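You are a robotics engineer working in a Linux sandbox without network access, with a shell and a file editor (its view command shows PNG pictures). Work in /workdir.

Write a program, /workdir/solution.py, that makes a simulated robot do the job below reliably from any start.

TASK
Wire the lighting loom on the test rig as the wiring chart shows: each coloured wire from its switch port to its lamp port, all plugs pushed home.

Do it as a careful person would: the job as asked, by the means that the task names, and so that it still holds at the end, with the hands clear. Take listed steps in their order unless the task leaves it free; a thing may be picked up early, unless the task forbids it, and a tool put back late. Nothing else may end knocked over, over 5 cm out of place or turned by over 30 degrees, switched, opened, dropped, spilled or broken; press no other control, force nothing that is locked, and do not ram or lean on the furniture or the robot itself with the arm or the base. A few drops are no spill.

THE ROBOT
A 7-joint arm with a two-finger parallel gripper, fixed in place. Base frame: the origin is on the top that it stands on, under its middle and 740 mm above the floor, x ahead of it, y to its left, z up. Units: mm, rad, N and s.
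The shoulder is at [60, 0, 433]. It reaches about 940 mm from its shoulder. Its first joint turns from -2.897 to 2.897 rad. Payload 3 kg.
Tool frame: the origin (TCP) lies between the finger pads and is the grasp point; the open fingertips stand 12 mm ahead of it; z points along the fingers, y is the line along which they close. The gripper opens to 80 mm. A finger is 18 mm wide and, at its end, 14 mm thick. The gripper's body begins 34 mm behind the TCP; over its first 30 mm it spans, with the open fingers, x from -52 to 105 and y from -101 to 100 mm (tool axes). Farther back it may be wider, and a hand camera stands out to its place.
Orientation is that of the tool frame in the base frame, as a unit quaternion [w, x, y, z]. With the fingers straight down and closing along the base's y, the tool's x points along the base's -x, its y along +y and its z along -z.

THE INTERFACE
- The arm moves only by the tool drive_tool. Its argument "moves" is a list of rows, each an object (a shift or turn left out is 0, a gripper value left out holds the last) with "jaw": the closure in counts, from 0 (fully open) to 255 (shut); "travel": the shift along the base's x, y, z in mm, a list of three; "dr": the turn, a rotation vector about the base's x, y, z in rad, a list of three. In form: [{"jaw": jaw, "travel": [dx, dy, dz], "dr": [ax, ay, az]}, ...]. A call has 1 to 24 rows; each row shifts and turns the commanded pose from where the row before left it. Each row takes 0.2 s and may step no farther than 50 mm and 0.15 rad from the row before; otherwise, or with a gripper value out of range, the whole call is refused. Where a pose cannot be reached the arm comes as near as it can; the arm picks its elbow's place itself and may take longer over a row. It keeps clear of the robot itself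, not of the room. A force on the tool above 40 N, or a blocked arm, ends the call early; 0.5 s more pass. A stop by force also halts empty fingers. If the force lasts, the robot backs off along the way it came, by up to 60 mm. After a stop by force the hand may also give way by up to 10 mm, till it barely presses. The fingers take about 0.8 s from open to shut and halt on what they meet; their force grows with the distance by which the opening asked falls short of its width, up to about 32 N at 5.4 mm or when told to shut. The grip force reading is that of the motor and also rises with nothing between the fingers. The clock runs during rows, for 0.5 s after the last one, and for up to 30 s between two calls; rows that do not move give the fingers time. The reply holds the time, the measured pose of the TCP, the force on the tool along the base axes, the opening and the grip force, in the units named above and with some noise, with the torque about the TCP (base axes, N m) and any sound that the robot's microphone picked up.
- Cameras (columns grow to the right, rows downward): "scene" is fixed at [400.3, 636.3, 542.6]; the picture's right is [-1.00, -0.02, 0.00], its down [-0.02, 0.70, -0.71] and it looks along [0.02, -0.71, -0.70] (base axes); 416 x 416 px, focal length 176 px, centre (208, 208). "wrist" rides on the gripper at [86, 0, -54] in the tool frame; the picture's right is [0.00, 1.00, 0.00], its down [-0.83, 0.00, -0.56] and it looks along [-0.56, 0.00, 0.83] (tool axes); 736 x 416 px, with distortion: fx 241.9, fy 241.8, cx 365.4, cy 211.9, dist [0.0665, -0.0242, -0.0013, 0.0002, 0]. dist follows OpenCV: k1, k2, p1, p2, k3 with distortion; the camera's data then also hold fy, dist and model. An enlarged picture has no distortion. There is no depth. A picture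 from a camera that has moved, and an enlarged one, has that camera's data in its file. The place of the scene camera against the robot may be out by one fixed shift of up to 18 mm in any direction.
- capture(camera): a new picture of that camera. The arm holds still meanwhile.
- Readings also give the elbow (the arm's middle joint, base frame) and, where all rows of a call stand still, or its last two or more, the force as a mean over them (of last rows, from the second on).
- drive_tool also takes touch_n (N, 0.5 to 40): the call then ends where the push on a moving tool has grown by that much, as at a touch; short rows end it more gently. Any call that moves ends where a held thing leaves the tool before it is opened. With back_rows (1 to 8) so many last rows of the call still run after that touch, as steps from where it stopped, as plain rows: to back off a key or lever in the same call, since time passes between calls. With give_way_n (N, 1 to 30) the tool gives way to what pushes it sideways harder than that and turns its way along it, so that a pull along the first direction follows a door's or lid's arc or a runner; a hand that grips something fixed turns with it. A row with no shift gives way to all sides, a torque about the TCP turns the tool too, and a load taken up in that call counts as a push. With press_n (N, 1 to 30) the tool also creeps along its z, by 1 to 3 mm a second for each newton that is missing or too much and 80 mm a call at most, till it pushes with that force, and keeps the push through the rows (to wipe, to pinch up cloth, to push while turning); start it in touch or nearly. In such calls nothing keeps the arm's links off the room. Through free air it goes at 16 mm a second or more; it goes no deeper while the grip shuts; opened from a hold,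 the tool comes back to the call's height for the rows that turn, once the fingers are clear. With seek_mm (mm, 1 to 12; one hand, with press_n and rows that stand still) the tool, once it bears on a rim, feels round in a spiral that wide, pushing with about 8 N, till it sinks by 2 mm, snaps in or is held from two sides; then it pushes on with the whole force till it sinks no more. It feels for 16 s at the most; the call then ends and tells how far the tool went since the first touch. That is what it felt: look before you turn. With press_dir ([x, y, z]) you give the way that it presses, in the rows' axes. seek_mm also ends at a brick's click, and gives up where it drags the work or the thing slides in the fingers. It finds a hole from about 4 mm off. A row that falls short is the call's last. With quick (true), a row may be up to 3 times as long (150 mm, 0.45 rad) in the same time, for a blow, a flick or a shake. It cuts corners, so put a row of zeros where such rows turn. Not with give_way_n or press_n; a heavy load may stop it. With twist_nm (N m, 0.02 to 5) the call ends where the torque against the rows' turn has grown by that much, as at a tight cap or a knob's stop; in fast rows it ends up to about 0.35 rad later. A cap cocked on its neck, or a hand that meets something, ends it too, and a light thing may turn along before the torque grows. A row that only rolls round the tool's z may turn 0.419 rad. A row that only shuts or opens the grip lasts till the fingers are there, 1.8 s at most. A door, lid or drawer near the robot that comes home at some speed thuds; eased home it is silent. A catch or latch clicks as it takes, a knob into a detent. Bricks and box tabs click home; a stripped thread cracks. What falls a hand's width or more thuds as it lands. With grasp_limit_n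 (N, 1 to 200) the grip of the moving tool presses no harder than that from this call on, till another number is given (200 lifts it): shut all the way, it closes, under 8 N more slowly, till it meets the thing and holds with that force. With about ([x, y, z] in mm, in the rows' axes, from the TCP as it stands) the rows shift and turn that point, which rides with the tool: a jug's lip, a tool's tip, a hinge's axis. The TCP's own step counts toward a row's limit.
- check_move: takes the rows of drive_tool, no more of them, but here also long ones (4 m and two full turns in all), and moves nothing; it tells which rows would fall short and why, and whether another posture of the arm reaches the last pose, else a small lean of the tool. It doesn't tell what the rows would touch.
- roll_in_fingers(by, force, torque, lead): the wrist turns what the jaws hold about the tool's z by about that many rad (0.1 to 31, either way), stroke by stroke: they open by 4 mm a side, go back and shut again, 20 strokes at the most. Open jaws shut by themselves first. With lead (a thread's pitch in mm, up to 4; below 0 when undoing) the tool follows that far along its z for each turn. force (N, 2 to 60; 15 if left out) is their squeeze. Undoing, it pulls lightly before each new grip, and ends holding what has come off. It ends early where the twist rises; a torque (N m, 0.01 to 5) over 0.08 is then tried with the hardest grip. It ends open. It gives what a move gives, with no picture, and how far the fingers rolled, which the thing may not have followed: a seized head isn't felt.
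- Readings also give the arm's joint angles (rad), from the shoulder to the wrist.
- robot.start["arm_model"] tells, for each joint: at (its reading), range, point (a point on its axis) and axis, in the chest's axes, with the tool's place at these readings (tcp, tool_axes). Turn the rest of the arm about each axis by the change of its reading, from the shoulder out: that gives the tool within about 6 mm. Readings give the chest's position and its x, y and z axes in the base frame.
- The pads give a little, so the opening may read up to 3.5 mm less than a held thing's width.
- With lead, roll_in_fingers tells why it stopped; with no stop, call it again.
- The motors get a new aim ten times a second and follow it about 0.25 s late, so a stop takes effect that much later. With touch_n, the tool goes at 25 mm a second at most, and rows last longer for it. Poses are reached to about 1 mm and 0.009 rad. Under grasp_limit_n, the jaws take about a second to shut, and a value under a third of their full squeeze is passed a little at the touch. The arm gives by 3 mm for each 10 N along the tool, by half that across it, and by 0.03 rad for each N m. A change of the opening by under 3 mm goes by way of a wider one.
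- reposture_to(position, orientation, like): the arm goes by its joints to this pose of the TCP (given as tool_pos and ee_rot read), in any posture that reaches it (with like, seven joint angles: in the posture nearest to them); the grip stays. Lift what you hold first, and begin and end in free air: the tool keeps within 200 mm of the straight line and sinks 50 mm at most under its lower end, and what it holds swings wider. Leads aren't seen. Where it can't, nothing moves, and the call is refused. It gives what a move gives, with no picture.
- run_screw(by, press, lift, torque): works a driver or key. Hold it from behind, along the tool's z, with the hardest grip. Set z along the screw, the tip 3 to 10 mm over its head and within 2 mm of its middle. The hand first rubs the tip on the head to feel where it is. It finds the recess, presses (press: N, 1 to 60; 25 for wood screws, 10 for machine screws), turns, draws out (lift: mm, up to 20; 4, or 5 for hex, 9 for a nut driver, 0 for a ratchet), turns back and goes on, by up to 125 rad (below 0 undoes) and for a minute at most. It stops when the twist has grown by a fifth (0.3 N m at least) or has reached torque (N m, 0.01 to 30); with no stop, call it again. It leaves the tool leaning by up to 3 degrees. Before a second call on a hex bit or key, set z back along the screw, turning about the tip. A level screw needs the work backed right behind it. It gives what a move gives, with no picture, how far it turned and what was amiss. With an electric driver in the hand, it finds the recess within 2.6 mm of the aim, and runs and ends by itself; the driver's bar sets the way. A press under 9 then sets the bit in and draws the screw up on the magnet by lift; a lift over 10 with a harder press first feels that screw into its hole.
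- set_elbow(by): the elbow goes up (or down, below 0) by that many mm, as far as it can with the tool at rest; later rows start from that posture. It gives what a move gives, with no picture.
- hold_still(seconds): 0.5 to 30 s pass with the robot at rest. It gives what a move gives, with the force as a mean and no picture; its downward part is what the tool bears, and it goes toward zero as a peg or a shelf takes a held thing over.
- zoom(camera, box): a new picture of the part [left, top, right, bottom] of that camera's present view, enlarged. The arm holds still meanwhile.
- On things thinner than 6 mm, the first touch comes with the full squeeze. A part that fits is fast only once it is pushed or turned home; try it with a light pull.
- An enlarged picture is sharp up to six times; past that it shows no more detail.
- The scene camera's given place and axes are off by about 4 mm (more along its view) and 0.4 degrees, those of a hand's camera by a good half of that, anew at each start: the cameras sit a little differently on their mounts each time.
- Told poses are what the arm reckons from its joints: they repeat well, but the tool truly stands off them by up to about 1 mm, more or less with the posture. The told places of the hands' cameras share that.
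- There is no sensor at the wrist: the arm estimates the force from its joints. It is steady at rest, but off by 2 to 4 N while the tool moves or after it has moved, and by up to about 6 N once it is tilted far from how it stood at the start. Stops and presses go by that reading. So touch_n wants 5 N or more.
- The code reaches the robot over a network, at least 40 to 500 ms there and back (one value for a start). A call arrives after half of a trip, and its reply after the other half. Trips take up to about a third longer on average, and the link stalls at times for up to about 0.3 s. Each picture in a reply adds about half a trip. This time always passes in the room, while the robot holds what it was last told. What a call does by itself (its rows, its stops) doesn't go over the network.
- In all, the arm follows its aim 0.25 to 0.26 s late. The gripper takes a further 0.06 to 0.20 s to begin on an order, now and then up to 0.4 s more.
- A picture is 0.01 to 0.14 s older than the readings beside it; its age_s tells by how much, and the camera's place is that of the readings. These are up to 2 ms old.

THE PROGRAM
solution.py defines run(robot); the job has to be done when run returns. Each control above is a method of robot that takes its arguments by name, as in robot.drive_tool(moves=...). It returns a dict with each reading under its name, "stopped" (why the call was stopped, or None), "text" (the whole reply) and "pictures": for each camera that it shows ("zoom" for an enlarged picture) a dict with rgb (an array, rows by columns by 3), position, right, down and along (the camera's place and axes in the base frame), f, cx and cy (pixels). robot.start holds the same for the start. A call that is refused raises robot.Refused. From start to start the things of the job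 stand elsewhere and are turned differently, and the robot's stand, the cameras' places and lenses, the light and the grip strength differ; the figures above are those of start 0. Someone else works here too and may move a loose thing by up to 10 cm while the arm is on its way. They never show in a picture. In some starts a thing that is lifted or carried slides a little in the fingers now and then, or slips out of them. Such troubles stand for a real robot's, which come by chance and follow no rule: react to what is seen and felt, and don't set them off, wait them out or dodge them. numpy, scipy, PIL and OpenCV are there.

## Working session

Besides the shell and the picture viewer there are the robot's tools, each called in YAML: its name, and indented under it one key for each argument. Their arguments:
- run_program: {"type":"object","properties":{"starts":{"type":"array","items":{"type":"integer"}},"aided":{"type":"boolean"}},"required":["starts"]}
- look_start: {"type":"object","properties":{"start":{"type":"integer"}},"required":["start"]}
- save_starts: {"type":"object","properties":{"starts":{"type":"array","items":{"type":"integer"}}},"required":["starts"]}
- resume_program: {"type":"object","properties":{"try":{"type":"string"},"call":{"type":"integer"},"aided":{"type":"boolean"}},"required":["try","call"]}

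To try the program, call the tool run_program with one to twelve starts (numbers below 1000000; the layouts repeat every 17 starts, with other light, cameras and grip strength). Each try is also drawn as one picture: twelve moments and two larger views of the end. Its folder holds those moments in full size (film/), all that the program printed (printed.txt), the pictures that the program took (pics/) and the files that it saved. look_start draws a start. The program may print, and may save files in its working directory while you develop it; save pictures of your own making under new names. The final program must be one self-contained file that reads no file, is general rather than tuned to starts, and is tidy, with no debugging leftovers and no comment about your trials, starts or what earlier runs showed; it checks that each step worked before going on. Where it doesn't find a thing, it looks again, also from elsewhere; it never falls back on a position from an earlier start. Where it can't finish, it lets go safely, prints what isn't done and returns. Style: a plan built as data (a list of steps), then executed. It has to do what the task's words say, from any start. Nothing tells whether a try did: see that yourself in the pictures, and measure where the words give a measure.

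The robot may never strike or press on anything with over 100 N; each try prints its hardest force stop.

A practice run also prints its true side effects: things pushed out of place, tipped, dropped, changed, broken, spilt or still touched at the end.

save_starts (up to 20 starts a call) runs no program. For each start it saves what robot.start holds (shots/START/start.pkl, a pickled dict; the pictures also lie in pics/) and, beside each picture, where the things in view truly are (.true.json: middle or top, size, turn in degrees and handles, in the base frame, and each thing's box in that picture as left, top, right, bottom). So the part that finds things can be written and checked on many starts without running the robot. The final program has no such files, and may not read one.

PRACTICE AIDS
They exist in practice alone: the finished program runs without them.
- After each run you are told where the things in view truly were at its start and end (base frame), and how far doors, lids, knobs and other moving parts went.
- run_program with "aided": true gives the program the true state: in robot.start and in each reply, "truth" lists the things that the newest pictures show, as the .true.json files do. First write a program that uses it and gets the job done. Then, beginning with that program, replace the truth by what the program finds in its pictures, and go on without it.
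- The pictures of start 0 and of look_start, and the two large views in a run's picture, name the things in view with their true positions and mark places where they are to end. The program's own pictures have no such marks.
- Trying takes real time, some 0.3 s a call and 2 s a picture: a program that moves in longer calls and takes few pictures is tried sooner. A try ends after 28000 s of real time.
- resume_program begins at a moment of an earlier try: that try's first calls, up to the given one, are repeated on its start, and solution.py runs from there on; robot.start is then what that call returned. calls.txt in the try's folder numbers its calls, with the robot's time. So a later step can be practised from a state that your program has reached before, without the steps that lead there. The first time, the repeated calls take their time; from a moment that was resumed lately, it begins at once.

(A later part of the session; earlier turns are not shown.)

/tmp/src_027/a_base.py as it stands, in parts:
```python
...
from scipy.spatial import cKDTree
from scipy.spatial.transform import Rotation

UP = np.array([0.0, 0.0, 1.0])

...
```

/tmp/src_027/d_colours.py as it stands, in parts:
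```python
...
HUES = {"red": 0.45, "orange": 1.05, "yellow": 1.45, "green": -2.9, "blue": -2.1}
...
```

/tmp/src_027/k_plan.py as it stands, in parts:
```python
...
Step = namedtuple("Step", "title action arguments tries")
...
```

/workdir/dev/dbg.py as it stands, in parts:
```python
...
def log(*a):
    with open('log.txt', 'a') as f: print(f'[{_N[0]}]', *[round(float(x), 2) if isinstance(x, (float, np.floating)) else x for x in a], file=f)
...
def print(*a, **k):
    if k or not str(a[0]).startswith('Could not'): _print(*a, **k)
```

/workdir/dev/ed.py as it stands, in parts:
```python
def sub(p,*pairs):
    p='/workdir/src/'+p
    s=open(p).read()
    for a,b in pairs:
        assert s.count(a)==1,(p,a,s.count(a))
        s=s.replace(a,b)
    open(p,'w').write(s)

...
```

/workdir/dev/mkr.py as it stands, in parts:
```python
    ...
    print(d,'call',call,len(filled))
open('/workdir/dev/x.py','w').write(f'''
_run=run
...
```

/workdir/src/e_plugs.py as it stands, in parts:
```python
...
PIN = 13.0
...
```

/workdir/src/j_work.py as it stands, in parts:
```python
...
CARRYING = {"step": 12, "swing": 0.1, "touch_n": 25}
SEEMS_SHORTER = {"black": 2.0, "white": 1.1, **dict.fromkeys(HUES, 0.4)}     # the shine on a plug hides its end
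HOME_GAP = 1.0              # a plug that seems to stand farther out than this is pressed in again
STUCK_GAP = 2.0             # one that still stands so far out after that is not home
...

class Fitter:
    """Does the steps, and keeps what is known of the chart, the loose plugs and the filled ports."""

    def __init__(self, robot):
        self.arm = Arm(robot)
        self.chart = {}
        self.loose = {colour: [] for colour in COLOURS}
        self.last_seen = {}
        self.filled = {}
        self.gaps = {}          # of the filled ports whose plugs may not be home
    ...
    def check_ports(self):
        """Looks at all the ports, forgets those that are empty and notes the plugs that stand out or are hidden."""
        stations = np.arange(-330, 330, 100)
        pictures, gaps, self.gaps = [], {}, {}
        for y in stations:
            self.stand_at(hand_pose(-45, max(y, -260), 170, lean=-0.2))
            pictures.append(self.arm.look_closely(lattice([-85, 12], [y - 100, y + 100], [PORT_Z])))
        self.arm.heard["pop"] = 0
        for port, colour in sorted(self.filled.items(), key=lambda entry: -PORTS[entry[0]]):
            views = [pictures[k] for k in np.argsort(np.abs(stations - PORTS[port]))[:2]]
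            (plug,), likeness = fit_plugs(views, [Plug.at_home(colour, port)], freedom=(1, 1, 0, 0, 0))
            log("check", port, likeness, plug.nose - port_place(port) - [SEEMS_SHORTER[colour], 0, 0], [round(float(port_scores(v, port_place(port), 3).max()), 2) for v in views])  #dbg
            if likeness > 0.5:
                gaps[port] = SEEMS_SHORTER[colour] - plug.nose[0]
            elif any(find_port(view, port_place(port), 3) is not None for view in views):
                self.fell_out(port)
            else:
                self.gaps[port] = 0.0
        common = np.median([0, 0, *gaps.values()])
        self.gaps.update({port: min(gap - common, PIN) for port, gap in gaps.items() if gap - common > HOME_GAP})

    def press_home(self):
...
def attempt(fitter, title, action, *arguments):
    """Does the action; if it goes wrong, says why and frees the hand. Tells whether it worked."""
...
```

```bash
cd /workdir; cat src/g_grips.py; cat dev/dbg.py; cat dev/fin.py
```

```text
# ---------------------------------------------------------------- choosing a grip

LEAN = 0.3                  # keeps the gripper's body off the tall lamps when the plug is home
LEANS = {port: (LEAN, 0.0) if "SWITCH" in port else (0.1, LEAN) if "INDICATOR" in port else (LEAN,) for port in PORTS}
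HEADINGS = (-1.1, 2.6)      # the headings to which the wrist turns without a change of posture
FINGER = 14.0               # a finger's thickness

# For each kind of grip: the fingertips' height over the bench, the TCP's over what is gripped, the fingertips'
# over it before they go down, how far short they may stop, and the price of each mm of wire under them.
Heights = namedtuple("Heights", "tips tcp hover short price")
GRIP_HEIGHTS = {
    "leaning": Heights(1.2, 7.5, 7.0, 1.6, 3.0),
    "upright": Heights(1.2, 7.5, 7.0, 3.3, 1.2),
    "shallow": Heights(4.3, 10.5, 7.0, 1.2, 1.0),
    "wire": Heights(0.3, 2.0, 4.5, 1.4, 3.0),
}

# The hand's corners in the tool's frame: its body, the camera and what stands opposite, the fingertips.
HAND = np.vstack([corners.reshape(-1, 3) for corners in (
    lattice([-18, 18], [-100, 100], [-34]), lattice([-27, 27], [-100, 100], [-60]),
    lattice([-52, 105], [-45, 45], [-56]), lattice([-9, 9], [-27, 27], [12]))])

Grip = namedtuple("Grip", "around kind cost pose over heading lean gap entry slide spot")
Spot = namedtuple("Spot", "point course tether past_middle")


def tip_drop(lean):
    """How far the fingertips reach below the TCP."""
    return 12 * np.cos(lean) + 9 * abs(np.sin(lean))


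def astride(plug, port):
    """The hand's pose on a plug that lies free, to take it to the port."""
    lean = max(LEANS[port][0] + plug.pitch, 0)
    x, y, z = plug.at(-20)
    return hand_pose(x, y, max(tip_drop(lean) + 1.2, z + 7.5), plug.heading, lean)


def overlap(beads, places, heading, lean, half_width, front=9.5):
    """By how much each bead reaches into the space that the fingers pass on their way down or up."""
    offset = beads.points - places[..., None, :]
    along, across = offset @ ahead(heading), np.abs(offset @ aside(heading))
    front, rear = front + 10 * np.sin(lean), 9.5 + offset[..., 2] * np.tan(lean)
    return beads.radii + np.minimum(np.minimum(front - along, rear + along), half_width - across)


def ploughing(points, start, ends):
    """How far the fingers push any of the points along, on a level way from the start to each of the ends."""
    ways = (ends - start)[:, :2]
    along, across = np.split(np.vstack([unit(ways), unit(ways)[:, ::-1] * [1, -1]]) @ (points - start)[:, :2].T, 2)
    lengths = np.linalg.norm(ways, axis=1, keepdims=True)
    return (np.minimum(lengths + 18 - along, lengths) * (along > 0) * (np.abs(across) < 18)).max(1, initial=0)


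class Surroundings:
    """A loose plug for a port, with its twin and the wires round it; filled gives the colour in each filled port."""

    def __init__(self, plug, port, twins, beads, views, filled, arm):
        plugged = [Plug.at_home(colour, end) for end, colour in filled.items()]
        beads = beads.with_gaps_closed(plugged).with_plugs(twins)
        self.plug, self.twins, self.beads, self.views, self.arm = plug, twins, beads, views, arm
        self.goal, self.leans = port_place(port) - [60, 0, PORT_Z], LEANS[port]
        self.anchors = [other for other in plugged if other.colour == plug.colour]
        self.rigid = lattice(np.arange(-46, 0, 8), [PORTS[end] for end in filled], [PORT_Z]).reshape(-1, 3)
        along, across, above = plug.frame.to_local(beads.points).T
        self.own = beads.colours == plug.colour
        body = self.own & (along > -48) & (along < 6) & (np.abs(across) < 5) & (np.abs(above) < 10)
        pin = np.isin(beads.colours, ["black", "white"]) & (np.abs(along - 7) < 9) & (np.abs(across) < 3) & (above < 6)
        heap = (beads.colours == "heap") & (along > -44) & (along < 14) & (np.abs(across) < 9)
        self.itself = body | pin | heap
        self.trailing = self.own & (along < 0) & (np.abs(across) < 5 - 0.08 * along)

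    def hand_fits(self, places, axes, gap):
        """At which of the places the hand is within reach and keeps off the rig and the plugs in it."""
        x, y, z = np.moveaxis((self.rigid - places[..., None, :]) @ axes, -1, 0)
        body = (np.abs(x) < 27) & (np.abs(y) < 107) & (z < -27.5)
        fingers = (np.abs(x) < 15) & (np.abs(y) < gap / 2 + FINGER + 2 - 0.5 * z)
        clear = ~(body | fingers).any(-1) & (places[..., 0] + (HAND @ axes[0]).max() < -4)
        return clear & (self.arm.overreach(Frame(places, axes)) < 0) & ~self.arm.cramped(Frame(places, axes))

    def way_in(self, near, over, heading, lean, pin_ahead):
        """The nearest offset at which the fingers and the pin pass between the raised wires, and its cost."""
        span = np.arange(-52, 53, 4)
        offsets = lattice(span, span, [0]).reshape(-1, 3)
        costs = 0.05 * np.linalg.norm(offsets, axis=1)
        tops = self.beads.points[:, 2] + self.beads.radii
        parts = (over[2] - tip_drop(lean), FINGER, 9.5, 20), (9, 5, pin_ahead, 6 * (pin_ahead > 0))
        for lowest, half_width, front, price in parts:
            depth = overlap(self.beads.only(near & (tops > lowest)), over + offsets, heading, lean, half_width, front)
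            costs += price * ramp(depth.max(1, initial=-9), -5, 1)
        costs[~self.hand_fits(over + offsets, tool_axes(heading, lean), 0)] = np.inf
        return offsets[costs.argmin()], costs.min()

    def way_out(self, grip, correction):
        """The poses that bring the plug out from under the wires, with its pin kept low where there is room."""
        places = np.array([correction, correction if grip.entry is None else grip.entry]) + grip.over.origin + 3 * UP
        upright = tool_axes(grip.heading, 0)
        dip = grip.kind == "leaning" and grip.entry is not None and self.hand_fits(places, upright, 11).all()
        return [Frame(place, upright if dip else grip.pose.axes) for place in places]

    def spreading(self, grip):
        """A pose past the grip and a wider gap, which bend the brushed wires clear of the fingers."""
        for past, wider in ((12, 24), (6, 24), (0, 24), (6, 12), (0, 12)):
            pose = shifted(grip.over, -past * unit(grip.entry))
            if self.hand_fits(pose.origin, pose.axes, grip.gap + wider):
                return pose, grip.gap + wider
        return grip.over, grip.gap

    def grip(self, kind, cost, target, heading, lean, gap, others, slide=0 * UP, spot=None):
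        """The grip, with the cost of whatever is in the fingers' way added; None where the hand does not fit."""
        heights, axes = GRIP_HEIGHTS[kind], tool_axes(heading, lean)
        place = np.r_[target[:2], max(tip_drop(lean) + heights.tips, target[2] + heights.tcp)]
        if not HEADINGS[0] <= heading <= HEADINGS[1] or not self.hand_fits(place, axes, gap):
            return None
        hover = target[2] + heights.hover
        over = np.r_[place[:2], hover + tip_drop(lean)]
        near = others & (np.linalg.norm(self.beads.points - place, axis=1) < 90)
        beads = self.beads.only(near)
        along, across, _ = ((beads.points - place) @ turn(UP * heading)).T
        z, depth = beads.points[:, 2], overlap(beads, place, heading, lean, gap / 2 + FINGER)
        tips = place[2] - tip_drop(lean) + np.clip(along + 6, 0, 18) * np.sin(lean)
        pliant = (beads.radii < 3) & (np.abs(across) > PLUG_RADIUS)
        rise = np.maximum(np.where(pliant, 4.5, z + beads.radii) - tips, 0)
        pinched = (np.abs(across) < gap / 2 - 1) & (z > tips)
        hindrance = np.where(rise > 5, 25, rise * heights.price + 5 * pinched + 0.25 * (z - 3))
        cost += (hindrance * ramp(depth, -2.5, 0.5) * ramp(-z, -hover - 5, -hover - 1)).max(initial=0)
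        pin_ahead = (self.plug.at(PIN) - place) @ ahead(heading) * (kind == "leaning")
        over_pin = (overlap(beads, place, heading, lean, 5, pin_ahead) > -3) & (z > 7) & (along > 0) & (pin_ahead > 0)
        entry = None
        if (over_pin | (depth > -4) & (z > hover)).any():
            entry, detour = self.way_in(near & ~self.trailing, over, heading, lean, pin_ahead)
            cost += 0.5 + detour
        return Grip(self, kind, cost, Frame(place, axes), Frame(over, axes), heading, lean, gap, entry, slide, spot)

    def plug_grips(self):
        """Grips on the plug's body: leaning, to take it to its port, or otherwise, to shift it first."""
        plug = self.plug
        leans = np.clip(np.add(self.leans, plug.pitch), 0.0, 0.36)
        kinds = [*(("leaning", 1.5 * rank, 0, lean) for rank, lean in enumerate(leans)),
                 ("upright", 4, 0, 0.0), ("upright", 7, np.pi, 0.0), ("upright", 5.5, 0, -0.5),
                 ("shallow", 4.5, 0, 0.0), ("shallow", 7.5, np.pi, 0.0)]
        skews = (0, 0.15, -0.15, 0.3, -0.3, 0.45, -0.45, 0.7, -0.7)
        for (kind, cost, flip, lean), skew in itertools.product(kinds, skews):
            heading = wrap(plug.heading + skew + flip)
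            alongs = (-21, -17) if kind == "leaning" else (-18, -10, -2)
            for along, (slack, shift) in itertools.product(alongs, ((9, 0), (5, 0), (9, 2), (9, -2))):
                extra = 0.15 * (along - alongs[0]) + 5 * abs(skew) + 0.3 * (slack < 9) + 0.2 * abs(shift)
                yield self.grip(kind, cost + extra, plug.at(along) + shift * aside(heading), heading, lean,
                                2 * PLUG_RADIUS + slack + 24 * abs(skew), ~self.itself)

    def sliding_grips(self):
        """Grips that come down ahead of the plug and slide back along it, pushing away what lies beside it."""
        plug = self.plug
        if plug.at(-5)[2] < PLUG_RADIUS + 3:
            kinds = ("upright", 9, 0.0), ("upright", 9.5, LEAN), ("shallow", 10, 0.0)
            for (kind, cost, lean), along, skew in itertools.product(kinds, (10, 18, 26), (0, 0.2, -0.2)):
                way = (along + 10) * ahead(plug.heading)
                yield self.grip(kind, cost + 0.05 * along + 5 * abs(skew), plug.at(-10) + way, plug.heading + skew,
                                lean, 2 * PLUG_RADIUS + 6 + 24 * abs(skew), ~self.itself, -way)

    def wire_spots(self):
        """Places where the wire shows, with its course, its length to a plugged end and how far past its middle."""
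        plug, beads = self.plug, self.beads
        chosen = self.own & (beads.radii < 3) & ~self.itself
        wire, from_plug = beads.points[chosen], beads.along_wire(plug)[chosen]
        from_end = WIRE_LENGTH - from_plug
        for end in self.twins + self.anchors:
            from_end = np.minimum(from_end, beads.along_wire(end)[chosen])
        tethers = from_end if self.anchors else from_end + np.inf
        left = [k for k in np.argsort(wire[:, 2]) if wire[k, 2] < 32]
        while left:
            k = left[0]
            distances = np.linalg.norm(wire - wire[k], axis=1)
            stretch = wire[distances < 10]
            if np.ptp(stretch[:, :2], axis=0).max() > 7:
                course = np.linalg.svd((stretch - stretch.mean(0)) * [1, 1, 0])[2][0]
                yield Spot(wire[distances < 4].mean(0), course, tethers[k], (from_plug[k] - from_end[k]) / 2)
            left = [other for other in left if np.linalg.norm((wire[other] - wire[k])[:2]) > 8]

    def slack(self, spot, places):
        """How much farther from the wire's plugged end than each of the places the spot may go."""
        return spot.tether - sum(np.linalg.norm(places - end.at(-15), axis=-1) for end in self.anchors)

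    def wire_grips(self):
        """Grips on the wire behind the plug, to draw the plug out of a crowd or away from the rig."""
        for spot in self.wire_spots():
            point, course = spot.point, spot.course
            length = np.linalg.norm(point - self.plug.nose)
            if not 46 < length < 270:
                continue
            offsets = self.beads.points - point
            itself = self.own & (np.abs(np.cross(offsets, course)[:, 2]) < 5) & (self.beads.radii < 3)
            cost = 6.5 + 0.015 * length + 0.2 * max(point[2] - 15, 0) + 8 * ramp(spot.past_middle, 0, 120)
            cost += 15 * ramp(girth(self.views, point, course), 4.0, 4.9) + 15 * ramp(-self.slack(spot, point), -60, 0)
            for flip, lean, skew in itertools.product((0, np.pi), (0.0, 0.35, -0.5), (0, 0.4, -0.4, 0.75, -0.75)):
                heading = wrap(heading_of(course) + flip + skew)
                yield self.grip("wire", cost + 10 * abs(lean) + 8 * abs(skew) + 0.3 * abs(heading), point, heading,
                                lean, 12 + 18 * abs(skew), ~itself, spot=spot)

    def held_by(self, grip, tool):
        """The plug's pose in the tool's frame, once the fingers have squared it or drawn it after them."""
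        nose, heading = self.plug.nose, self.plug.heading
        if grip.kind == "wire":
            distance, heading = np.linalg.norm(nose - grip.spot.point), heading_of(nose - tool.origin)
        else:
            distance = (nose - tool.origin) @ ahead(heading)
            heading = grip.heading + np.pi * (np.cos(heading - grip.heading) < 0)
        nose = np.r_[(tool.origin + distance * ahead(heading))[:2], nose[2]]
        return tool.relate(self.plug._replace(nose=nose, heading=heading).frame)

    def laying_costs(self, grip, middles, pointing, hands):
        """The cost of leaving the plug at each of the middles, pointing that way, with the hand at its place for it."""
        others = self.beads.only(~self.itself & ~self.trailing)
        offset = np.abs((others.points - middles[:, None]) @ turn(UP * pointing))
        crowding = others.radii + np.minimum(32 - offset[..., 0], 27 - offset[..., 1])
        follows = (others.colours == self.plug.colour) & (grip.kind == "wire")
        costs = (crowding * np.where((others.points[:, 2] < 17) & ~follows, 1.0, 0.25)).max(1, initial=0)
        raised = others.points[(others.points[:, 2] > 12) & ~follows]
        costs += 0.4 * np.maximum(ploughing(raised, self.way_out(grip, 0 * UP)[-1].origin, hands.origin) - 10, 0)
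        for leeway in ([5, 10, 8], [-5, -8, 8]):
            costs += 30 * ~self.hand_fits(middles + leeway, tool_axes(0.7 * pointing, self.leans[0]), 20)
        return np.where(self.hand_fits(hands.origin, hands.axes, 20), costs, 1000)

    def free_place(self, grip, held):
        """A pose of the hand that lays the held plug, turned toward the rig, in a free spot on its way."""
        pointing = heading_of(grip.pose.carry(held).axes[:, 0])
        heading = np.clip(grip.heading - pointing, 0, 2.9)
        axes, pointing = tool_axes(heading, grip.lean), pointing + heading - grip.heading
        span = np.arange(-120, 121, 5)
        start = self.plug.at(-15)
        middles = np.clip(start + lattice(span[12:], span, [0]).reshape(-1, 3), [-260, -280, 0], [-75, 300, 0])
        middles[:, 2] = PLUG_RADIUS + 1
        places = middles - axes @ held.to_world([-15, 0, 0])
        places[:, 2] = np.maximum(places[:, 2], tip_drop(grip.lean) + 4.5)
        costs = self.laying_costs(grip, middles, pointing, Frame(places, axes))
        costs += 0.07 * np.linalg.norm(middles - start, axis=1) + 0.05 * np.linalg.norm(middles - self.goal, axis=1)
        costs += 0.2 * np.maximum(start[0] - middles[:, 0], 0)
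        return Frame(places[costs.argmin()], axes) if costs.min() < 1000 else grip.pose

    def pull(self, grip):
        """A pose of the hand that draws the plug by its wire to where there is room beside it."""
        start = np.r_[self.plug.at(-15)[:2], PLUG_RADIUS + 1]
        chord = (grip.pose.origin - start)[:2]
        lengths = np.arange(40, 170, 6)
        least, pose = 1000, grip.pose
        for swing in np.arange(-0.9, 0.91, 0.15):
            way = ahead(heading_of(chord) + swing)
            middles = start + np.outer(lengths, way)
            places = middles + np.linalg.norm(chord) * way
            places[:, 2] = tip_drop(grip.lean) + 5
            axes = tool_axes(np.clip(grip.heading + swing, min(grip.heading + 0.3, 0), HEADINGS[1]), grip.lean)
            costs = self.laying_costs(grip, middles, heading_of(-way), Frame(places, axes))
            costs += 0.04 * lengths + 10 * swing ** 2
            costs += np.maximum(-self.slack(grip.spot, places), 0) + np.maximum(-BENCH_DEPTH - places[:, 0], 0)
            if costs.min() < least:
                least, pose = costs.min(), Frame(places[costs.argmin()], axes)
        return pose




import pickle as _pk
np.set_printoptions(precision=1, suppress=True, linewidth=200)
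_N = [0]
def log(*a):
    with open('log.txt', 'a') as f: print(f'[{_N[0]}]', *[round(float(x), 2) if isinstance(x, (float, np.floating)) else x for x in a], file=f)
def show(p): return '%s(%.0f,%.0f,%.1f h%.0f p%.2f)' % (p.colour[:3], p.nose[0], p.nose[1], p.at(-15)[2], np.degrees(p.heading), p.pitch)
def keep(v, name):
    _N[0] += 1
    d = {k: (x.origin, x.axes) if isinstance(x, Frame) else x for k, x in vars(v).items()}
    d['rgb'] = cv2.imencode('.png', v.rgb.astype(np.uint8), [cv2.IMWRITE_PNG_COMPRESSION, 1])[1]
    _pk.dump(d, open('v%03d.pk' % _N[0], 'wb'))
def brief(s):
    import re
    s = re.sub(r'stopped in row (\d+): the force on the tool changed.*', r'TOUCH\1', str(s))
    return re.sub(r'stopped in row (\d+): the force on the tool passed its limit at (\d+).*', r'FORCE\1 \2N', s)
_print = print
def print(*a, **k):
    if k or not str(a[0]).startswith('Could not'): _print(*a, **k)
# fin.py RUN [starts]: strips of all 14 ports from the last check
from lib import *
run=int(sys.argv[1]); rows=[]
for d in sorted(glob.glob('/workdir/runs/%03d_start*'%run),key=lambda d:int(d.split('start')[1])):
    if len(sys.argv)>2 and d.split('start')[1] not in sys.argv[2:]: continue
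    n=len(glob.glob(d+'/v*.pk')); st=np.arange(-330,330,100); V=[loadv(d,n-6+k) for k in range(7)]; ims=[]
    for port,y in PORTS.items():
        v=V[np.abs(st-y).argmin()]; im=sample(v.rgb,v.project(lattice(np.arange(-42,9,1/3.6),y-np.arange(-15,15,1/3.6),[40])[:,:,0]))
        im=(im*1.3).clip(0,255).astype(np.uint8); im[int(17.2*3.6),::4]=255; ims.append(im)
    r=np.hstack(ims).copy(); cv2.putText(r,d.split('start')[1],(2,14),0,.5,(255,0,255),2); rows.append(r)
cv2.imwrite('/tmp/a.png',np.vstack(rows)[...,::-1])
```

```bash
cd /workdir; cat > dev/gaps.py <<'E'
import glob,re,sys,numpy as np
from scipy.stats import siegelslopes, theilslopes
PORTS = {"HEADLAMP: HIGH": 280, "HEADLAMP: LOW": 240, "HEADLAMP: EARTH": 200, **{f"SWITCH {n}": 160 - 40 * n for n in range(1, 8)},"TAIL LAMP: TAIL": -195, "TAIL LAMP: STOP": -235,"INDICATOR: LEFT": -305, "INDICATOR: RIGHT": -345}
np.set_printoptions(precision=1,suppress=True,linewidth=200,formatter={'float':lambda x:'%5.1f'%x})
R=[]
for run in sys.argv[1:]:
  for f in sorted(glob.glob('/workdir/runs/%03d_*/log.txt'%int(run))):
    d={}
    for l in open(f):
        m=re.search(r'\] check (.*?) (-?[01]\.\d+) \[\s*(\S+)',l)
        if m: d[m[1]]=-float(m[3])
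    y=np.array([PORTS[p] for p in PORTS if p in d]); g=np.array([d[p] for p in PORTS if p in d])
    s,i=siegelslopes(g,y)[:2]; r=g-s*y-i
    print(f.split('/')[3].ljust(13),r,'%5.1f %5.1f'%(s*300,i))
    if len(r)==14:R.append(r)
print(' '*13,np.median(R,0)); print(' '*13,np.std(R,0))
E
python3 dev/gaps.py 27 28
```

```text
027_start100  [  0.7  -0.4  -1.7  -1.6   0.3   0.1  -1.0   0.4   0.2  -0.1   0.2  -0.1   0.3  -0.2]  -0.1  -0.5
027_start86   [  0.5  -0.4  -1.3  -1.1   0.5   0.3  -0.2   0.3   0.1  -0.2   0.1  -0.1   0.2  -0.1]   0.1  -1.2
027_start87   [  0.9  -0.2  -1.0  -1.1   0.7   0.1  -0.6   0.6   0.2  -0.1   0.2  -0.2   0.2  -0.3]  -0.1  -1.0
027_start89   [  0.5  -0.6  -1.3  -1.0   0.5   0.1  -0.1   0.3   0.1  -0.2   0.2  -0.2   0.2  -0.1]  -0.3  -0.6
027_start90   [  1.0   0.1  -1.3  -1.4   0.5   0.1  -0.7   0.7  -0.1  -0.1  -0.0  -0.1   0.2   0.0]  -0.2  -0.6
027_start93   [  1.0   0.0  -0.9  -0.9   0.9  -0.0  -0.8   0.3  -0.0  -0.2   0.3  -0.1   0.2   0.0]  -0.0  -0.6
027_start95   [  0.5  -0.3  -1.9  -1.6   0.4   0.3  -0.7   0.5   0.2  -0.0  -0.0   0.0   0.3  -0.0]  -0.4  -0.7
027_start97   [  0.1  -0.9  -2.0  -1.8   0.2   0.4   0.5   0.2  -0.1  -0.3   0.0  -0.1   0.1   0.0]   0.0   0.2
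028_start101  [  0.4  -0.5  -0.1  -0.1   0.2   0.1  -0.4   0.4   0.0  -0.2   0.0  -0.3   0.2  -0.0]   0.1   0.0
028_start112  [  0.8  -0.1   0.2  -0.2   0.3  -0.0  -0.2   0.3  -0.1  -0.3  -0.0   0.1   0.4   0.0]  -0.1   0.0
028_start85   [  0.3  -0.0   0.2  -0.0   0.3  -0.0  -0.0   0.2  -0.0  -0.2   0.1  -0.1   0.3   0.5]  -0.0   0.3
028_start88   [  0.2  -0.1   0.1  -0.5   0.4  -0.4   0.1   0.3  -0.2  -0.5  -0.1  -0.1   0.5   0.1]  -0.3   0.3
028_start91   [  0.1   0.0  -0.5  -0.1   0.2  -0.0   0.2   0.2  -0.0  -0.2   0.2  -0.3   0.3  -0.0]   0.2   0.2
028_start92   [  0.3  -0.4   0.3  -0.2   0.5  -0.3   0.1   0.3  -0.1  -0.6  -0.2  -0.1   0.1   0.2]  -0.2   0.1
028_start94   [  0.4  -0.1   0.2   0.6   0.4  -0.1  -0.1   0.1  -0.1  -0.4  -0.1  -0.1   0.7   0.3]   0.1  -0.3
028_start96   [  0.2  -0.2  -0.0   0.0   0.4  -0.1   0.0  -0.1  -0.1  -0.2  -0.1   0.2   0.5   0.4]   0.2  -0.2
028_start98   [ -0.0  -0.2   0.2   0.0   0.1  -0.3  -0.0   0.9  -0.1  -0.6   0.0  -0.2   0.3   0.2]   1.1  -0.5
028_start99   [  0.3  -0.1  -0.0   0.0   0.3  -0.1  -0.1   0.4   0.1  -0.2  -0.1   0.1   0.3  -0.0]   0.1  -0.2
              [  0.4  -0.2  -0.3  -0.3   0.4  -0.0  -0.1   0.3  -0.0  -0.2   0.0  -0.1   0.3   0.0]
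              [  0.3   0.2   0.8   0.7   0.2   0.2   0.4   0.2   0.1   0.2   0.1   0.1   0.2   0.2]
```

```bash
cd /workdir; cp -r src /tmp/src_028; cat > /tmp/e.py <<'E'
import sys; sys.path.insert(0,'/workdir/dev')
from ed import *
sub('j_work.py',
('''SEEMS_SHORTER = {"black": 2.0, "white": 1.1, **dict.fromkeys(HUES, 0.4)}     # the shine on a plug hides its end
HOME_GAP = 1.0 ''','''# The shine on a plug hides so much of its front end, in mm.
SEEMS_SHORTER = {"black": 2.0, "white": 1.2, "red": 0.5, "orange": 0.5, "yellow": 0.5, "green": 0.1, "blue": 0.1}
HOME_GAP = 0.7 '''),
('''        common = np.median([0, 0, *gaps.values()])
        self.gaps.update({port: min(gap - common, PIN) for port, gap in gaps.items() if gap - common > HOME_GAP})
''','''        self.gaps.update({port: min(gap, PIN) for port, gap in out_of_line(gaps).items() if gap > HOME_GAP})
'''),
('''class Fitter:
''','''def out_of_line(gaps):
    """By how much each plug stands farther out of its port than the row of them, which takes out the camera's error."""
    places = [-360, 300, *(PORTS[port] for port in gaps)]
    slope, offset = siegelslopes([0, 0, *gaps.values()], places)
    return {port: gap - offset - slope * PORTS[port] for port, gap in gaps.items()}


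class Fitter:
'''))
sub('a_base.py',('''from scipy.spatial.transform import Rotation
''','''from scipy.spatial.transform import Rotation
from scipy.stats import siegelslopes
'''))
E
python3 /tmp/e.py; cat > /tmp/force.py <<'E'

_old_press = Fitter.press_home
_done = []
def _press(self):
    if not _done:
        _done.append(1)
        self.check_ports()
        for k, port in enumerate(list(self.filled)):
            self.gaps[port] = 0.7
            attempt(self, 'press', Fitter.reseat, port, k in (3, 8))
    _old_press(self)
PRESS = Step("press the plugs home", _press, (), 2)
E
./build.sh /tmp/force.py
```

```text
1831 solution.py
```

run_program:
  starts: [120,121,122,123]

```text
start 120: the program ran to its end; ended at 1473 s after 809 calls; force stops 0; side effects: none; picture: runs/029_start120/film.png
truly, at the start (base frame, mm): blue wire middle [519.0, 564.0, 4.0]; blue bullet plug middle [651.0, 536.0, 6.0], turned -109.0 degrees; blue bullet plug middle [636.0, 498.0, 6.0], turned -112.0 degrees; black wire middle [480.0, 532.0, 3.0]; black bullet plug middle [586.0, 454.0, 6.0], turned -132.0 degrees; black bullet plug middle [561.0, 423.0, 6.0], turned -135.0 degrees; white wire middle [539.0, 496.0, 2.0]; white bullet plug middle [641.0, 410.0, 6.0], turned -136.0 degrees; white bullet plug middle [611.0, 380.0, 6.0], turned -138.0 degrees; yellow wire middle [367.0, 383.0, 3.0]; yellow bullet plug middle [489.0, 329.0, 6.0], turned -119.0 degrees; yellow bullet plug middle [468.0, 294.0, 6.0], turned -126.0 degrees; green wire middle [327.0, 333.0, 3.0]; green bullet plug middle [429.0, 250.0, 6.0], turned -131.0 degrees; green bullet plug middle [404.0, 221.0, 6.0], turned -139.0 degrees; red wire middle [262.0, 215.0, 2.0]
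truly, at the end (base frame, mm): blue wire middle [602.0, 468.0, 19.0]; blue bullet plug middle [758.0, 451.0, 40.0], turned -135.0 degrees; blue bullet plug middle [616.0, 310.0, 40.0], turned -135.0 degrees; black wire middle [570.0, 444.0, 16.0]; black bullet plug middle [701.0, 395.0, 40.0], turned -135.0 degrees; black bullet plug middle [645.0, 338.0, 40.0], turned -135.0 degrees; white wire middle [572.0, 421.0, 16.0]; white bullet plug middle [730.0, 423.0, 40.0], turned -135.0 degrees; white bullet plug middle [560.0, 253.0, 40.0], turned -135.0 degrees; yellow wire middle [417.0, 275.0, 19.0]; yellow bullet plug middle [588.0, 282.0, 40.0], turned -135.0 degrees; yellow bullet plug middle [422.0, 116.0, 40.0], turned -135.0 degrees; green wire middle [357.0, 205.0, 16.0]; green bullet plug middle [531.0, 225.0, 40.0], turned -135.0 degrees; green bullet plug middle [344.0, 38.0, 40.0], turned -135.0 degrees; red wire middle [350.0, 218.0, 16.0]
All seven wires are plugged in as the chart shows.

start 121: the program ran to its end; ended at 1413 s after 729 calls; force stops 0; side effects: none; picture: runs/029_start121/film.png
truly, at the start (base frame, mm): blue wire middle [591.0, 563.0, 2.0]; blue bullet plug middle [719.0, 520.0, 6.0], turned -118.0 degrees; blue bullet plug middle [699.0, 483.0, 6.0], turned -118.0 degrees; black wire middle [515.0, 460.0, 2.0]; black bullet plug middle [647.0, 430.0, 6.0], turned -112.0 degrees; black bullet plug middle [630.0, 391.0, 6.0], turned -111.0 degrees; white wire middle [460.0, 396.0, 4.0]; white bullet plug middle [590.0, 359.0, 6.0], turned -113.0 degrees; white bullet plug middle [572.0, 320.0, 6.0], turned -113.0 degrees; yellow wire middle [410.0, 425.0, 4.0]; yellow bullet plug middle [509.0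, 322.0, 6.0], turned -139.0 degrees; yellow bullet plug middle [463.0, 311.0, 6.0], turned -142.0 degrees; green wire middle [395.0, 349.0, 3.0]; green bullet plug middle [460.0, 238.0, 6.0], turned -163.0 degrees; green bullet plug middle [426.0, 213.0, 6.0], turned -160.0 degrees; red wire middle [290.0, 280.0, 2.0]
truly, at the end (base frame, mm): blue wire middle [600.0, 467.0, 20.0]; blue bullet plug middle [758.0, 451.0, 40.0], turned -135.0 degrees; blue bullet plug middle [616.0, 310.0, 40.0], turned -135.0 degrees; black wire middle [590.0, 464.0, 13.0]; black bullet plug middle [701.0, 395.0, 40.0], turned -135.0 degrees; black bullet plug middle [645.0, 338.0, 40.0], turned -135.0 degrees; white wire middle [549.0, 371.0, 21.0]; white bullet plug middle [729.0, 423.0, 40.0], turned -135.0 degrees; white bullet plug middle [560.0, 253.0, 40.0], turned -135.0 degrees; yellow wire middle [425.0, 284.0, 18.0]; yellow bullet plug middle [588.0, 282.0, 40.0], turned -135.0 degrees; yellow bullet plug middle [422.0, 116.0, 40.0], turned -135.0 degrees; green wire middle [402.0, 221.0, 17.0]; green bullet plug middle [531.0, 225.0, 40.0], turned -135.0 degrees; green bullet plug middle [344.0, 38.0, 40.0], turned -135.0 degrees; red wire middle [369.0, 232.0, 12.0]
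All seven wires are plugged in as the chart shows.

start 122: the program ran to its end; ended at 1194 s after 769 calls; force stops 0; side effects: none; picture: runs/029_start122/film.png
truly, at the start (base frame, mm): blue wire middle [757.0, -128.0, 2.0]; blue bullet plug middle [832.0, -240.0, 6.0], turned -155.0 degrees; blue bullet plug middle [794.0, -258.0, 6.0], turned -155.0 degrees; black wire middle [671.0, -154.0, 3.0]; black bullet plug middle [724.0, -276.0, 6.0], turned -165.0 degrees; black bullet plug middle [685.0, -289.0, 6.0], turned -172.0 degrees; white wire middle [629.0, -133.0, 3.0]; white bullet plug middle [639.0, -266.0, 6.0], turned -176.0 degrees; white bullet plug middle [598.0, -264.0, 6.0], turned 178.0 degrees; yellow wire middle [487.0, -132.0, 2.0]; yellow bullet plug middle [508.0, -249.0, 6.0], turned -155.0 degrees; yellow bullet plug middle [470.0, -267.0, 6.0], turned -155.0 degrees; green wire middle [441.0, -109.0, 5.0]; green bullet plug middle [422.0, -219.0, 7.0], turned 8.0 degrees; green bullet plug middle [383.0, -241.0, 6.0], turned -29.0 degrees; red wire middle [472.0, -25.0, 2.0]
truly, at the end (base frame, mm): blue wire middle [700.0, -195.0, 18.0]; blue bullet plug middle [805.0, -317.0, 40.0], turned 180.0 degrees; blue bullet plug middle [605.0, -317.0, 40.0], turned 180.0 degrees; black wire middle [717.0, -227.0, 24.0]; black bullet plug middle [725.0, -316.0, 40.0], turned -180.0 degrees; black bullet plug middle [645.0, -317.0, 40.0], turned 180.0 degrees; white wire middle [642.0, -206.0, 14.0]; white bullet plug middle [765.0, -316.0, 40.0], turned 180.0 degrees; white bullet plug middle [525.0, -316.0, 40.0], turned 180.0 degrees; yellow wire middle [460.0, -206.0, 20.0]; yellow bullet plug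 middle [565.0, -317.0, 40.0], turned -180.0 degrees; yellow bullet plug middle [330.0, -317.0, 40.0], turned -180.0 degrees; green wire middle [356.0, -225.0, 17.0]; green bullet plug middle [485.0, -317.0, 40.0], turned 0.0 degrees; green bullet plug middle [220.0, -316.0, 40.0], turned 0.0 degrees; red wire middle [365.0, -191.0, 16.0]
All seven wires are plugged in as the chart shows.

start 123: the program ran to its end; ended at 1618 s after 982 calls; force stops 0; side effects: none; picture: runs/029_start123/film.png
truly, at the start (base frame, mm): blue wire middle [416.0, 486.0, 0.0]; blue bullet plug middle [541.0, 429.0, 6.0], turned -130.0 degrees; blue bullet plug middle [508.0, 396.0, 6.0], turned -110.0 degrees; black wire middle [645.0, 475.0, 2.0]; black bullet plug middle [685.0, 346.0, 6.0], turned -172.0 degrees; black bullet plug middle [644.0, 340.0, 6.0], turned -172.0 degrees; white wire middle [505.0, 384.0, 2.0]; white bullet plug middle [609.0, 297.0, 6.0], turned -141.0 degrees; white bullet plug middle [576.0, 271.0, 6.0], turned -139.0 degrees; yellow wire middle [398.0, 258.0, 2.0]; yellow bullet plug middle [523.0, 208.0, 6.0], turned -121.0 degrees; yellow bullet plug middle [502.0, 172.0, 6.0], turned -121.0 degrees; green wire middle [314.0, 302.0, 3.0]; green bullet plug middle [411.0, 209.0, 6.0], turned -143.0 degrees; green bullet plug middle [377.0, 183.0, 6.0], turned -142.0 degrees; red wire middle [319.0, 212.0, 2.0]
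truly, at the end (base frame, mm): blue wire middle [601.0, 396.0, 19.0]; blue bullet plug middle [758.0, 381.0, 40.0], turned -135.0 degrees; blue bullet plug middle [616.0, 239.0, 40.0], turned -135.0 degrees; black wire middle [571.0, 371.0, 17.0]; black bullet plug middle [701.0, 324.0, 40.0], turned -135.0 degrees; black bullet plug middle [645.0, 268.0, 40.0], turned -135.0 degrees; white wire middle [565.0, 354.0, 20.0]; white bullet plug middle [729.0, 352.0, 40.0], turned -135.0 degrees; white bullet plug middle [560.0, 183.0, 40.0], turned -135.0 degrees; yellow wire middle [429.0, 196.0, 13.0]; yellow bullet plug middle [588.0, 211.0, 40.0], turned -135.0 degrees; yellow bullet plug middle [422.0, 45.0, 40.0], turned -135.0 degrees; green wire middle [367.0, 143.0, 19.0]; green bullet plug middle [531.0, 154.0, 40.0], turned -135.0 degrees; green bullet plug middle [344.0, -33.0, 40.0], turned -135.0 degrees; red wire middle [366.0, 154.0, 13.0]
All seven wires are plugged in as the chart shows.
```

```bash
cd /workdir; python3 dev/sm.py 29 | cut -c1-900; python3 dev/gaps.py 29; for s in 120 123; do sed -n '/RESEAT/,$p' runs/029_start$s/log.txt | grep -v "check\|soft 10" | cut -c1-130 | head -70; done; cd dev; python3 fin.py 29
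```

```text
# 120 redL red6 [ora7 27:-177,-204,8/-178,-194,-3 W8 SHORT 34:-181,-191,20/-193,-181,18 W8 SHORT 41:-193,-181,17/-182,-188,26 U10~ 49:-146,-174,24/-148,-170,-11 W8 !nogrip 59:-160,-186,27/-249,-169,20 L0] [oraL 64:-140,-197,9 S6 rg] gre5 greL yel3 [yelL 85:-91,-41,58 U7 !somet 92:-79,-53,61 S12 !missed 99:-45,-72,45 W13 106:-89,-56,48 W9 116:-160,-115,-29 L0] whiL whi4 bla1 blaL bluL [bluL 146:-81,223,15 L2 RESEA RESEA RESEA RESEA POP SHAKE RESEA RESEA RESEA RESEA RESEA POP SHAKE NO SN EASED RESEA RESEA RESEA RESEA RESEA] | chk 28 (0.77, -0.4)
# 121 bla1 blaL whi4 whiL blu2 [bluL 42:-78,308,36 W8 49:-120,268,55 L0] gre5 greL redL red6 [yel3 77:-71,-33,-8/-72,-44,-8 W8 84:-77,-30,3/-172,-25,-10 S5 rg] [yelL 90:-75,-32,2 W8 97:-113,-29,10 W7 104:-126,-44,-0 W8 111:-174,-55,-17 L0] oraL [oraL 121:-55,-275,-9 L2 RESEA RESEA RESEA RESEA POP SHAKE SHAKE RESEA RESEA RESEA RESEA RESEA POP SHAKE RESEA RESEA RESEA RESEA RESEA] | chk 28 (0.76, -0.2)
# 122 bla1 blaL whi4 [whiL 32:-48,113,-7 L1 !somet 36:-36,133,1 L3 SHAKE] bluL [blu2 47:-53,273,35 W8 54:-94,238,15 L1] yelL [yel3 67:-24,-3,57 W7 74:-55,-30,26 L0] gre5 greL [red6 92:-140,-79,-30/-105,-152,10 S7 rg] [redL 101:-103,-152,11 W7 108:-158,-141,-20 L0] oraL [ora5 118:-65,-236,10 W7 125:-153,-184,40 W7 132:-265,-158,51 L1 RESEA RESEA RESEA RESEA POP SHAKE SHAKE RESEA RESEA RESEA RESEA RESEA POP SHAKE RESEA RESEA RESEA RESEA RESEA] | chk 28 (0.74, -0.2)
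# 123 bla1 blaL yelL yel3 whiL whi4 [blu2 51:-142,90,4/-168,151,9 W7 58:-209,72,27/-168,153,11 L0] [bluL 63:-170,162,21 S12 rg 71:-173,216,56 L5] redL [red6 81:-54,-176,-26 S6 rg] [gre5 87:-125,-97,1/-131,-126,-4 W8 106:-220,-68,-13/-147,-123,-1 W7 119:-217,-67,-6/-211,-131,9 L0] greL [ora7 129:-101,-290,16/-89,-331,16 U6 rg 134:-101,-186,4 W8 141:-227,-120,-20 L0] [oraL srv STRAI SHORT 151:-191,-299,-67 W23 SHORT 158:-225,-273,-77 W24 165:-230,-233,-104 U7 STRAI SHORT 172:-217,-242,-67 S8 SHORT !nogrip 179:-215,-243,-66 U7 186:-203,-245,-61 L2 RESEA RESEA RESEA RESEA POP SHAKE RESEA RESEA RESEA RESEA RESEA POP SHAKE RESEA RESEA RESEA RESEA RESEA STRAI SHORT] | chk 28 (0.76, -0.4)
029_start120  [  0.2   0.0  -0.1  -0.2   0.1   0.0  -0.1  -0.0   0.1  -0.1   0.2  -0.0  -0.2   0.2]  -0.3  -0.1
029_start121  [ -0.2  -0.1   0.2   0.2  -0.3  -0.2   0.4   0.0   0.0  -0.2   0.2  -0.3  -0.0   0.2]  -0.0  -0.2
029_start122  [ -0.0   0.3   0.0  -0.1   0.0  -0.1   0.1  -0.1   0.1  -0.1   0.1  -0.1  -0.1   0.3]   0.3  -0.3
029_start123  [ -0.0  -0.2   0.0   0.1  -0.2   0.1   0.4  -0.3  -0.3  -0.4   0.0  -0.2   0.1   0.1]   0.1   0.0
              [ -0.0  -0.0   0.0   0.0  -0.1  -0.0   0.2  -0.1   0.1  -0.2   0.2  -0.1  -0.1   0.2]
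              [  0.1   0.2   0.1   0.2   0.1   0.1   0.2   0.1   0.2   0.1   0.1   0.1   0.1   0.1]
[155]   RESEAT TAIL LAMP: STOP 0.7 False
[155]    ! TOUCH5 None [ -22.9 -234.7   47.9] [-1.7  1.3 -1.3]
[155]   reseated [-0.9  0.3 -0.1] [-1.7  1.3 -1.3] 10.4
[155]   RESEAT SWITCH 6 0.7 False
[155]   reseated [-0.5  0.4  0.4] [-20.2  -2.9   1.9] 10.1
[155]   RESEAT SWITCH 7 0.7 False
[155]   soft 11.2 [-0.8  0.1 -1.9]
[155]   reseated [-0.4  0.4  0.3] [-21.4  -1.9   0.1] 10.1
[155]   RESEAT INDICATOR: RIGHT 0.7 True
[155]   roll -0.3 [ 0.9  0.5 -0.6  3.  -0.4 -0.   1.5]
[155]    ! None pop [ -46.5 -342.    48.1] [0.  0.7 0.3]
[155]   SHAKE
[155]   to INDICATOR: RIGHT
[155]   roll -0.3 [ 1.   0.5 -0.5  3.   0.  -0.   1.3]
[156]    ! TOUCH13 snap [ -22.4 -342.4   48.5] [-1.9  2.3 -3.2]
[156]   pushed True [-0.4  0.3  0.9] [-1.9  2.3 -3.2] 10.1
[156]   RESEAT SWITCH 5 0.7 False
[156]   reseated [-0.4 -0.  -0.4] [-19.9  -3.1  -1.3] 10.4
[156]   RESEAT INDICATOR: LEFT 0.7 False
[156]   roll -0.1 [ 0.8  0.5 -0.3  3.   0.1 -0.3  1.1]
[156]   soft 11.2 [-0.4  2.3 -0.7]
[156]    ! TOUCH5 None [ -21.7 -304.3   47.4] [ 0.9  0.2 -2.2]
[156]   reseated [ 0.3 -0.1 -0.6] [ 0.9  0.2 -2.2] 10.4
[156]   RESEAT SWITCH 3 0.7 False
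[156]   reseated [-1.5  0.2  0.1] [-16.4  -2.1   0.2] 10.1
[156]   RESEAT TAIL LAMP: TAIL 0.7 False
[156]    ! TOUCH5 None [ -23.5 -194.9   48.3] [-2.2  0.2 -1.3]
[156]   reseated [-1.5  0.1  0.3] [-2.2  0.2 -1.3] 10.1
[156]   RESEAT HEADLAMP: LOW 0.7 True
[156]   roll 0.1 [ 1.   1.3 -0.5  1.   0.2  0.8  1.5]
[156]    ! None pop [-46.9 238.6  47.5] [ 0.8  0.3 -2.3]
[156]   SHAKE
[156]   to HEADLAMP: LOW
[156]   roll 0.1 [ 1.   1.3 -0.5  1.1  0.2  0.8  1.6]
[157]    ! TOUCH13 None [-35.7 239.2  48.3] [-0.6  0.4 -0.1]
[157]   no snap [-13.7  -0.    0.3] [-0.6  0.4 -0.1]
[157]    ! stopped in row 3: it sank and bears again, or is held from two sides; the commanded pose is now the measured one None [
[157]    ! None snap [-21.7 239.6  49. ] [-16.8  -5.9  -0.8]
[157]   eased [0.3 0.4 1. ] [-16.8  -5.9  -0.8] 10.1
[157]   pushed True [0.3 0.4 1. ] [-16.8  -5.9  -0.8] 10.1
[157]   RESEAT SWITCH 4 0.7 False
[157]   reseated [-0.4  0.3  0.6] [-18.8  -3.5   0.6] 10.1
[157]   RESEAT SWITCH 1 0.7 False
[157]   reseated [-0.4  0.3 -0.1] [-15.4  -3.2   1.1] 10.1
[157]   RESEAT HEADLAMP: EARTH 0.7 False
[157]   reseated [-0.7  0.3 -0.1] [-15.1  -5.3  -1.2] 10.1
[157]   RESEAT HEADLAMP: HIGH 0.7 False
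[157]   roll 0.35 [ 0.9  1.4 -0.5  1.   0.2  0.5  1.6]
[157]   reseated [ 0.6 -0.1 -0.2] [-12.2  -6.   -2.2] 10.1
[157]   RESEAT SWITCH 2 0.7 False
[157]   reseated [-0.4  0.2  0.5] [-15.4  -3.4   0.9] 10.1
[195]   RESEAT SWITCH 1 0.7 False
[195]   reseated [-0.   0.5 -0.6] [-19.   -5.6   3.2] 10.5
[195]   RESEAT HEADLAMP: EARTH 0.7 False
[195]   reseated [-0.2  0.6 -0.6] [-16.6  -6.    1.6] 10.5
[195]   RESEAT TAIL LAMP: TAIL 0.7 False
[195]   roll -0.1 [ 0.9  0.7 -0.3  2.7  1.1 -0.2  0.4]
[195]    ! TOUCH5 None [ -21.9 -193.9   47.9] [-0.1  0.4 -0.7]
[195]   reseated [ 0.1  0.3 -0.1] [-0.1  0.4 -0.7] 10.5
[195]   RESEAT SWITCH 3 0.7 True
[195]    ! None pop [-46.9  39.4  47.4] [ 1.6  0.5 -0.7]
[195]   SHAKE
[195]   to SWITCH 3
[196]    ! None snap [-23.   40.4  47.4] [-16.2  -1.9   1.3]
[196]   pushed True [-1.   0.4 -0.6] [-16.2  -1.9   1.3] 10.5
[196]   RESEAT HEADLAMP: LOW 0.7 False
[196]   reseated [-0.9  0.4 -0. ] [-15.8  -3.7   1.2] 10.5
[196]   RESEAT SWITCH 4 0.7 False
[196]   reseated [-0.1  0.2 -0.6] [-17.4  -1.3   1.7] 10.5
[196]   RESEAT SWITCH 2 0.7 False
[196]   soft 11.2 [ 0.3 -1.4  0.5]
[196]   reseated [-0.2  0.4  0.4] [-16.6  -3.3   1.9] 10.5
[196]   RESEAT HEADLAMP: HIGH 0.7 False
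[196]   roll 0.1 [ 1.   1.4 -0.8  1.   0.6  0.8  1.3]
[196]   reseated [-0.6  0.7 -0.3] [-16.1  -4.    0.6] 10.5
[196]   RESEAT TAIL LAMP: STOP 0.7 True
[196]   roll -0.1 [ 0.7  0.6 -0.2  2.8  0.8 -0.4  0.6]
[196]    ! None pop [ -46.5 -234.6   48.5] [ 1.3 -0.2 -1.2]
[196]   SHAKE
[196]   to TAIL LAMP: STOP
[196]   roll -0.1 [ 0.8  0.6 -0.1  2.8  0.9 -0.4  0.6]
[197]    ! None snap [ -22.8 -234.1   48. ] [-20.6  -0.1   0.7]
[197]   pushed True [-0.8  0.1  0. ] [-20.6  -0.1   0.7] 10.5
[197]   RESEAT SWITCH 6 0.7 False
[197]   reseated [-0.6  0.5  1. ] [-21.1  -2.3   2. ] 10.5
[197]   RESEAT SWITCH 5 0.7 False
[197]   reseated [-0.   0.2 -0. ] [-19.7  -3.7   3.8] 10.5
[197]   RESEAT INDICATOR: LEFT 0.7 False
[197]   roll -0.1 [ 0.   0.6  0.3  2.9  0.8 -0.4  0.3]
[197]    ! TOUCH5 None [ -21.8 -303.9   48.3] [-0.1 -0.6  0.1]
[197]   reseated [0.2 0.3 0.3] [-0.1 -0.6  0.1] 10.5
[197]   RESEAT SWITCH 7 0.7 False
[197]   reseated [-0.6  0.3  0.3] [-20.5  -3.1   3. ] 10.5
[197]   RESEAT INDICATOR: RIGHT 0.7 False
[197]   STRAIGHTEN [ 0.7  0.7 -0.1  2.3  1.8 -0.3 -0.3]
[197]   SHORT [-160.  -60.  200.] [-139.1  -71.3  185.3] [ 0.5  0.5  0.2  2.1  2.9 -0.6 -1.5] [ 1.3 -1.3 -0.9] ['out of reach, app
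[197]   roll -0.3 [ 0.8  0.6 -0.7  3.  -0.3 -0.2  1.2]
[197]   reseated [ 1.5 -0.1 -0.8] [-20.6   2.3   0.8] 10.5
```

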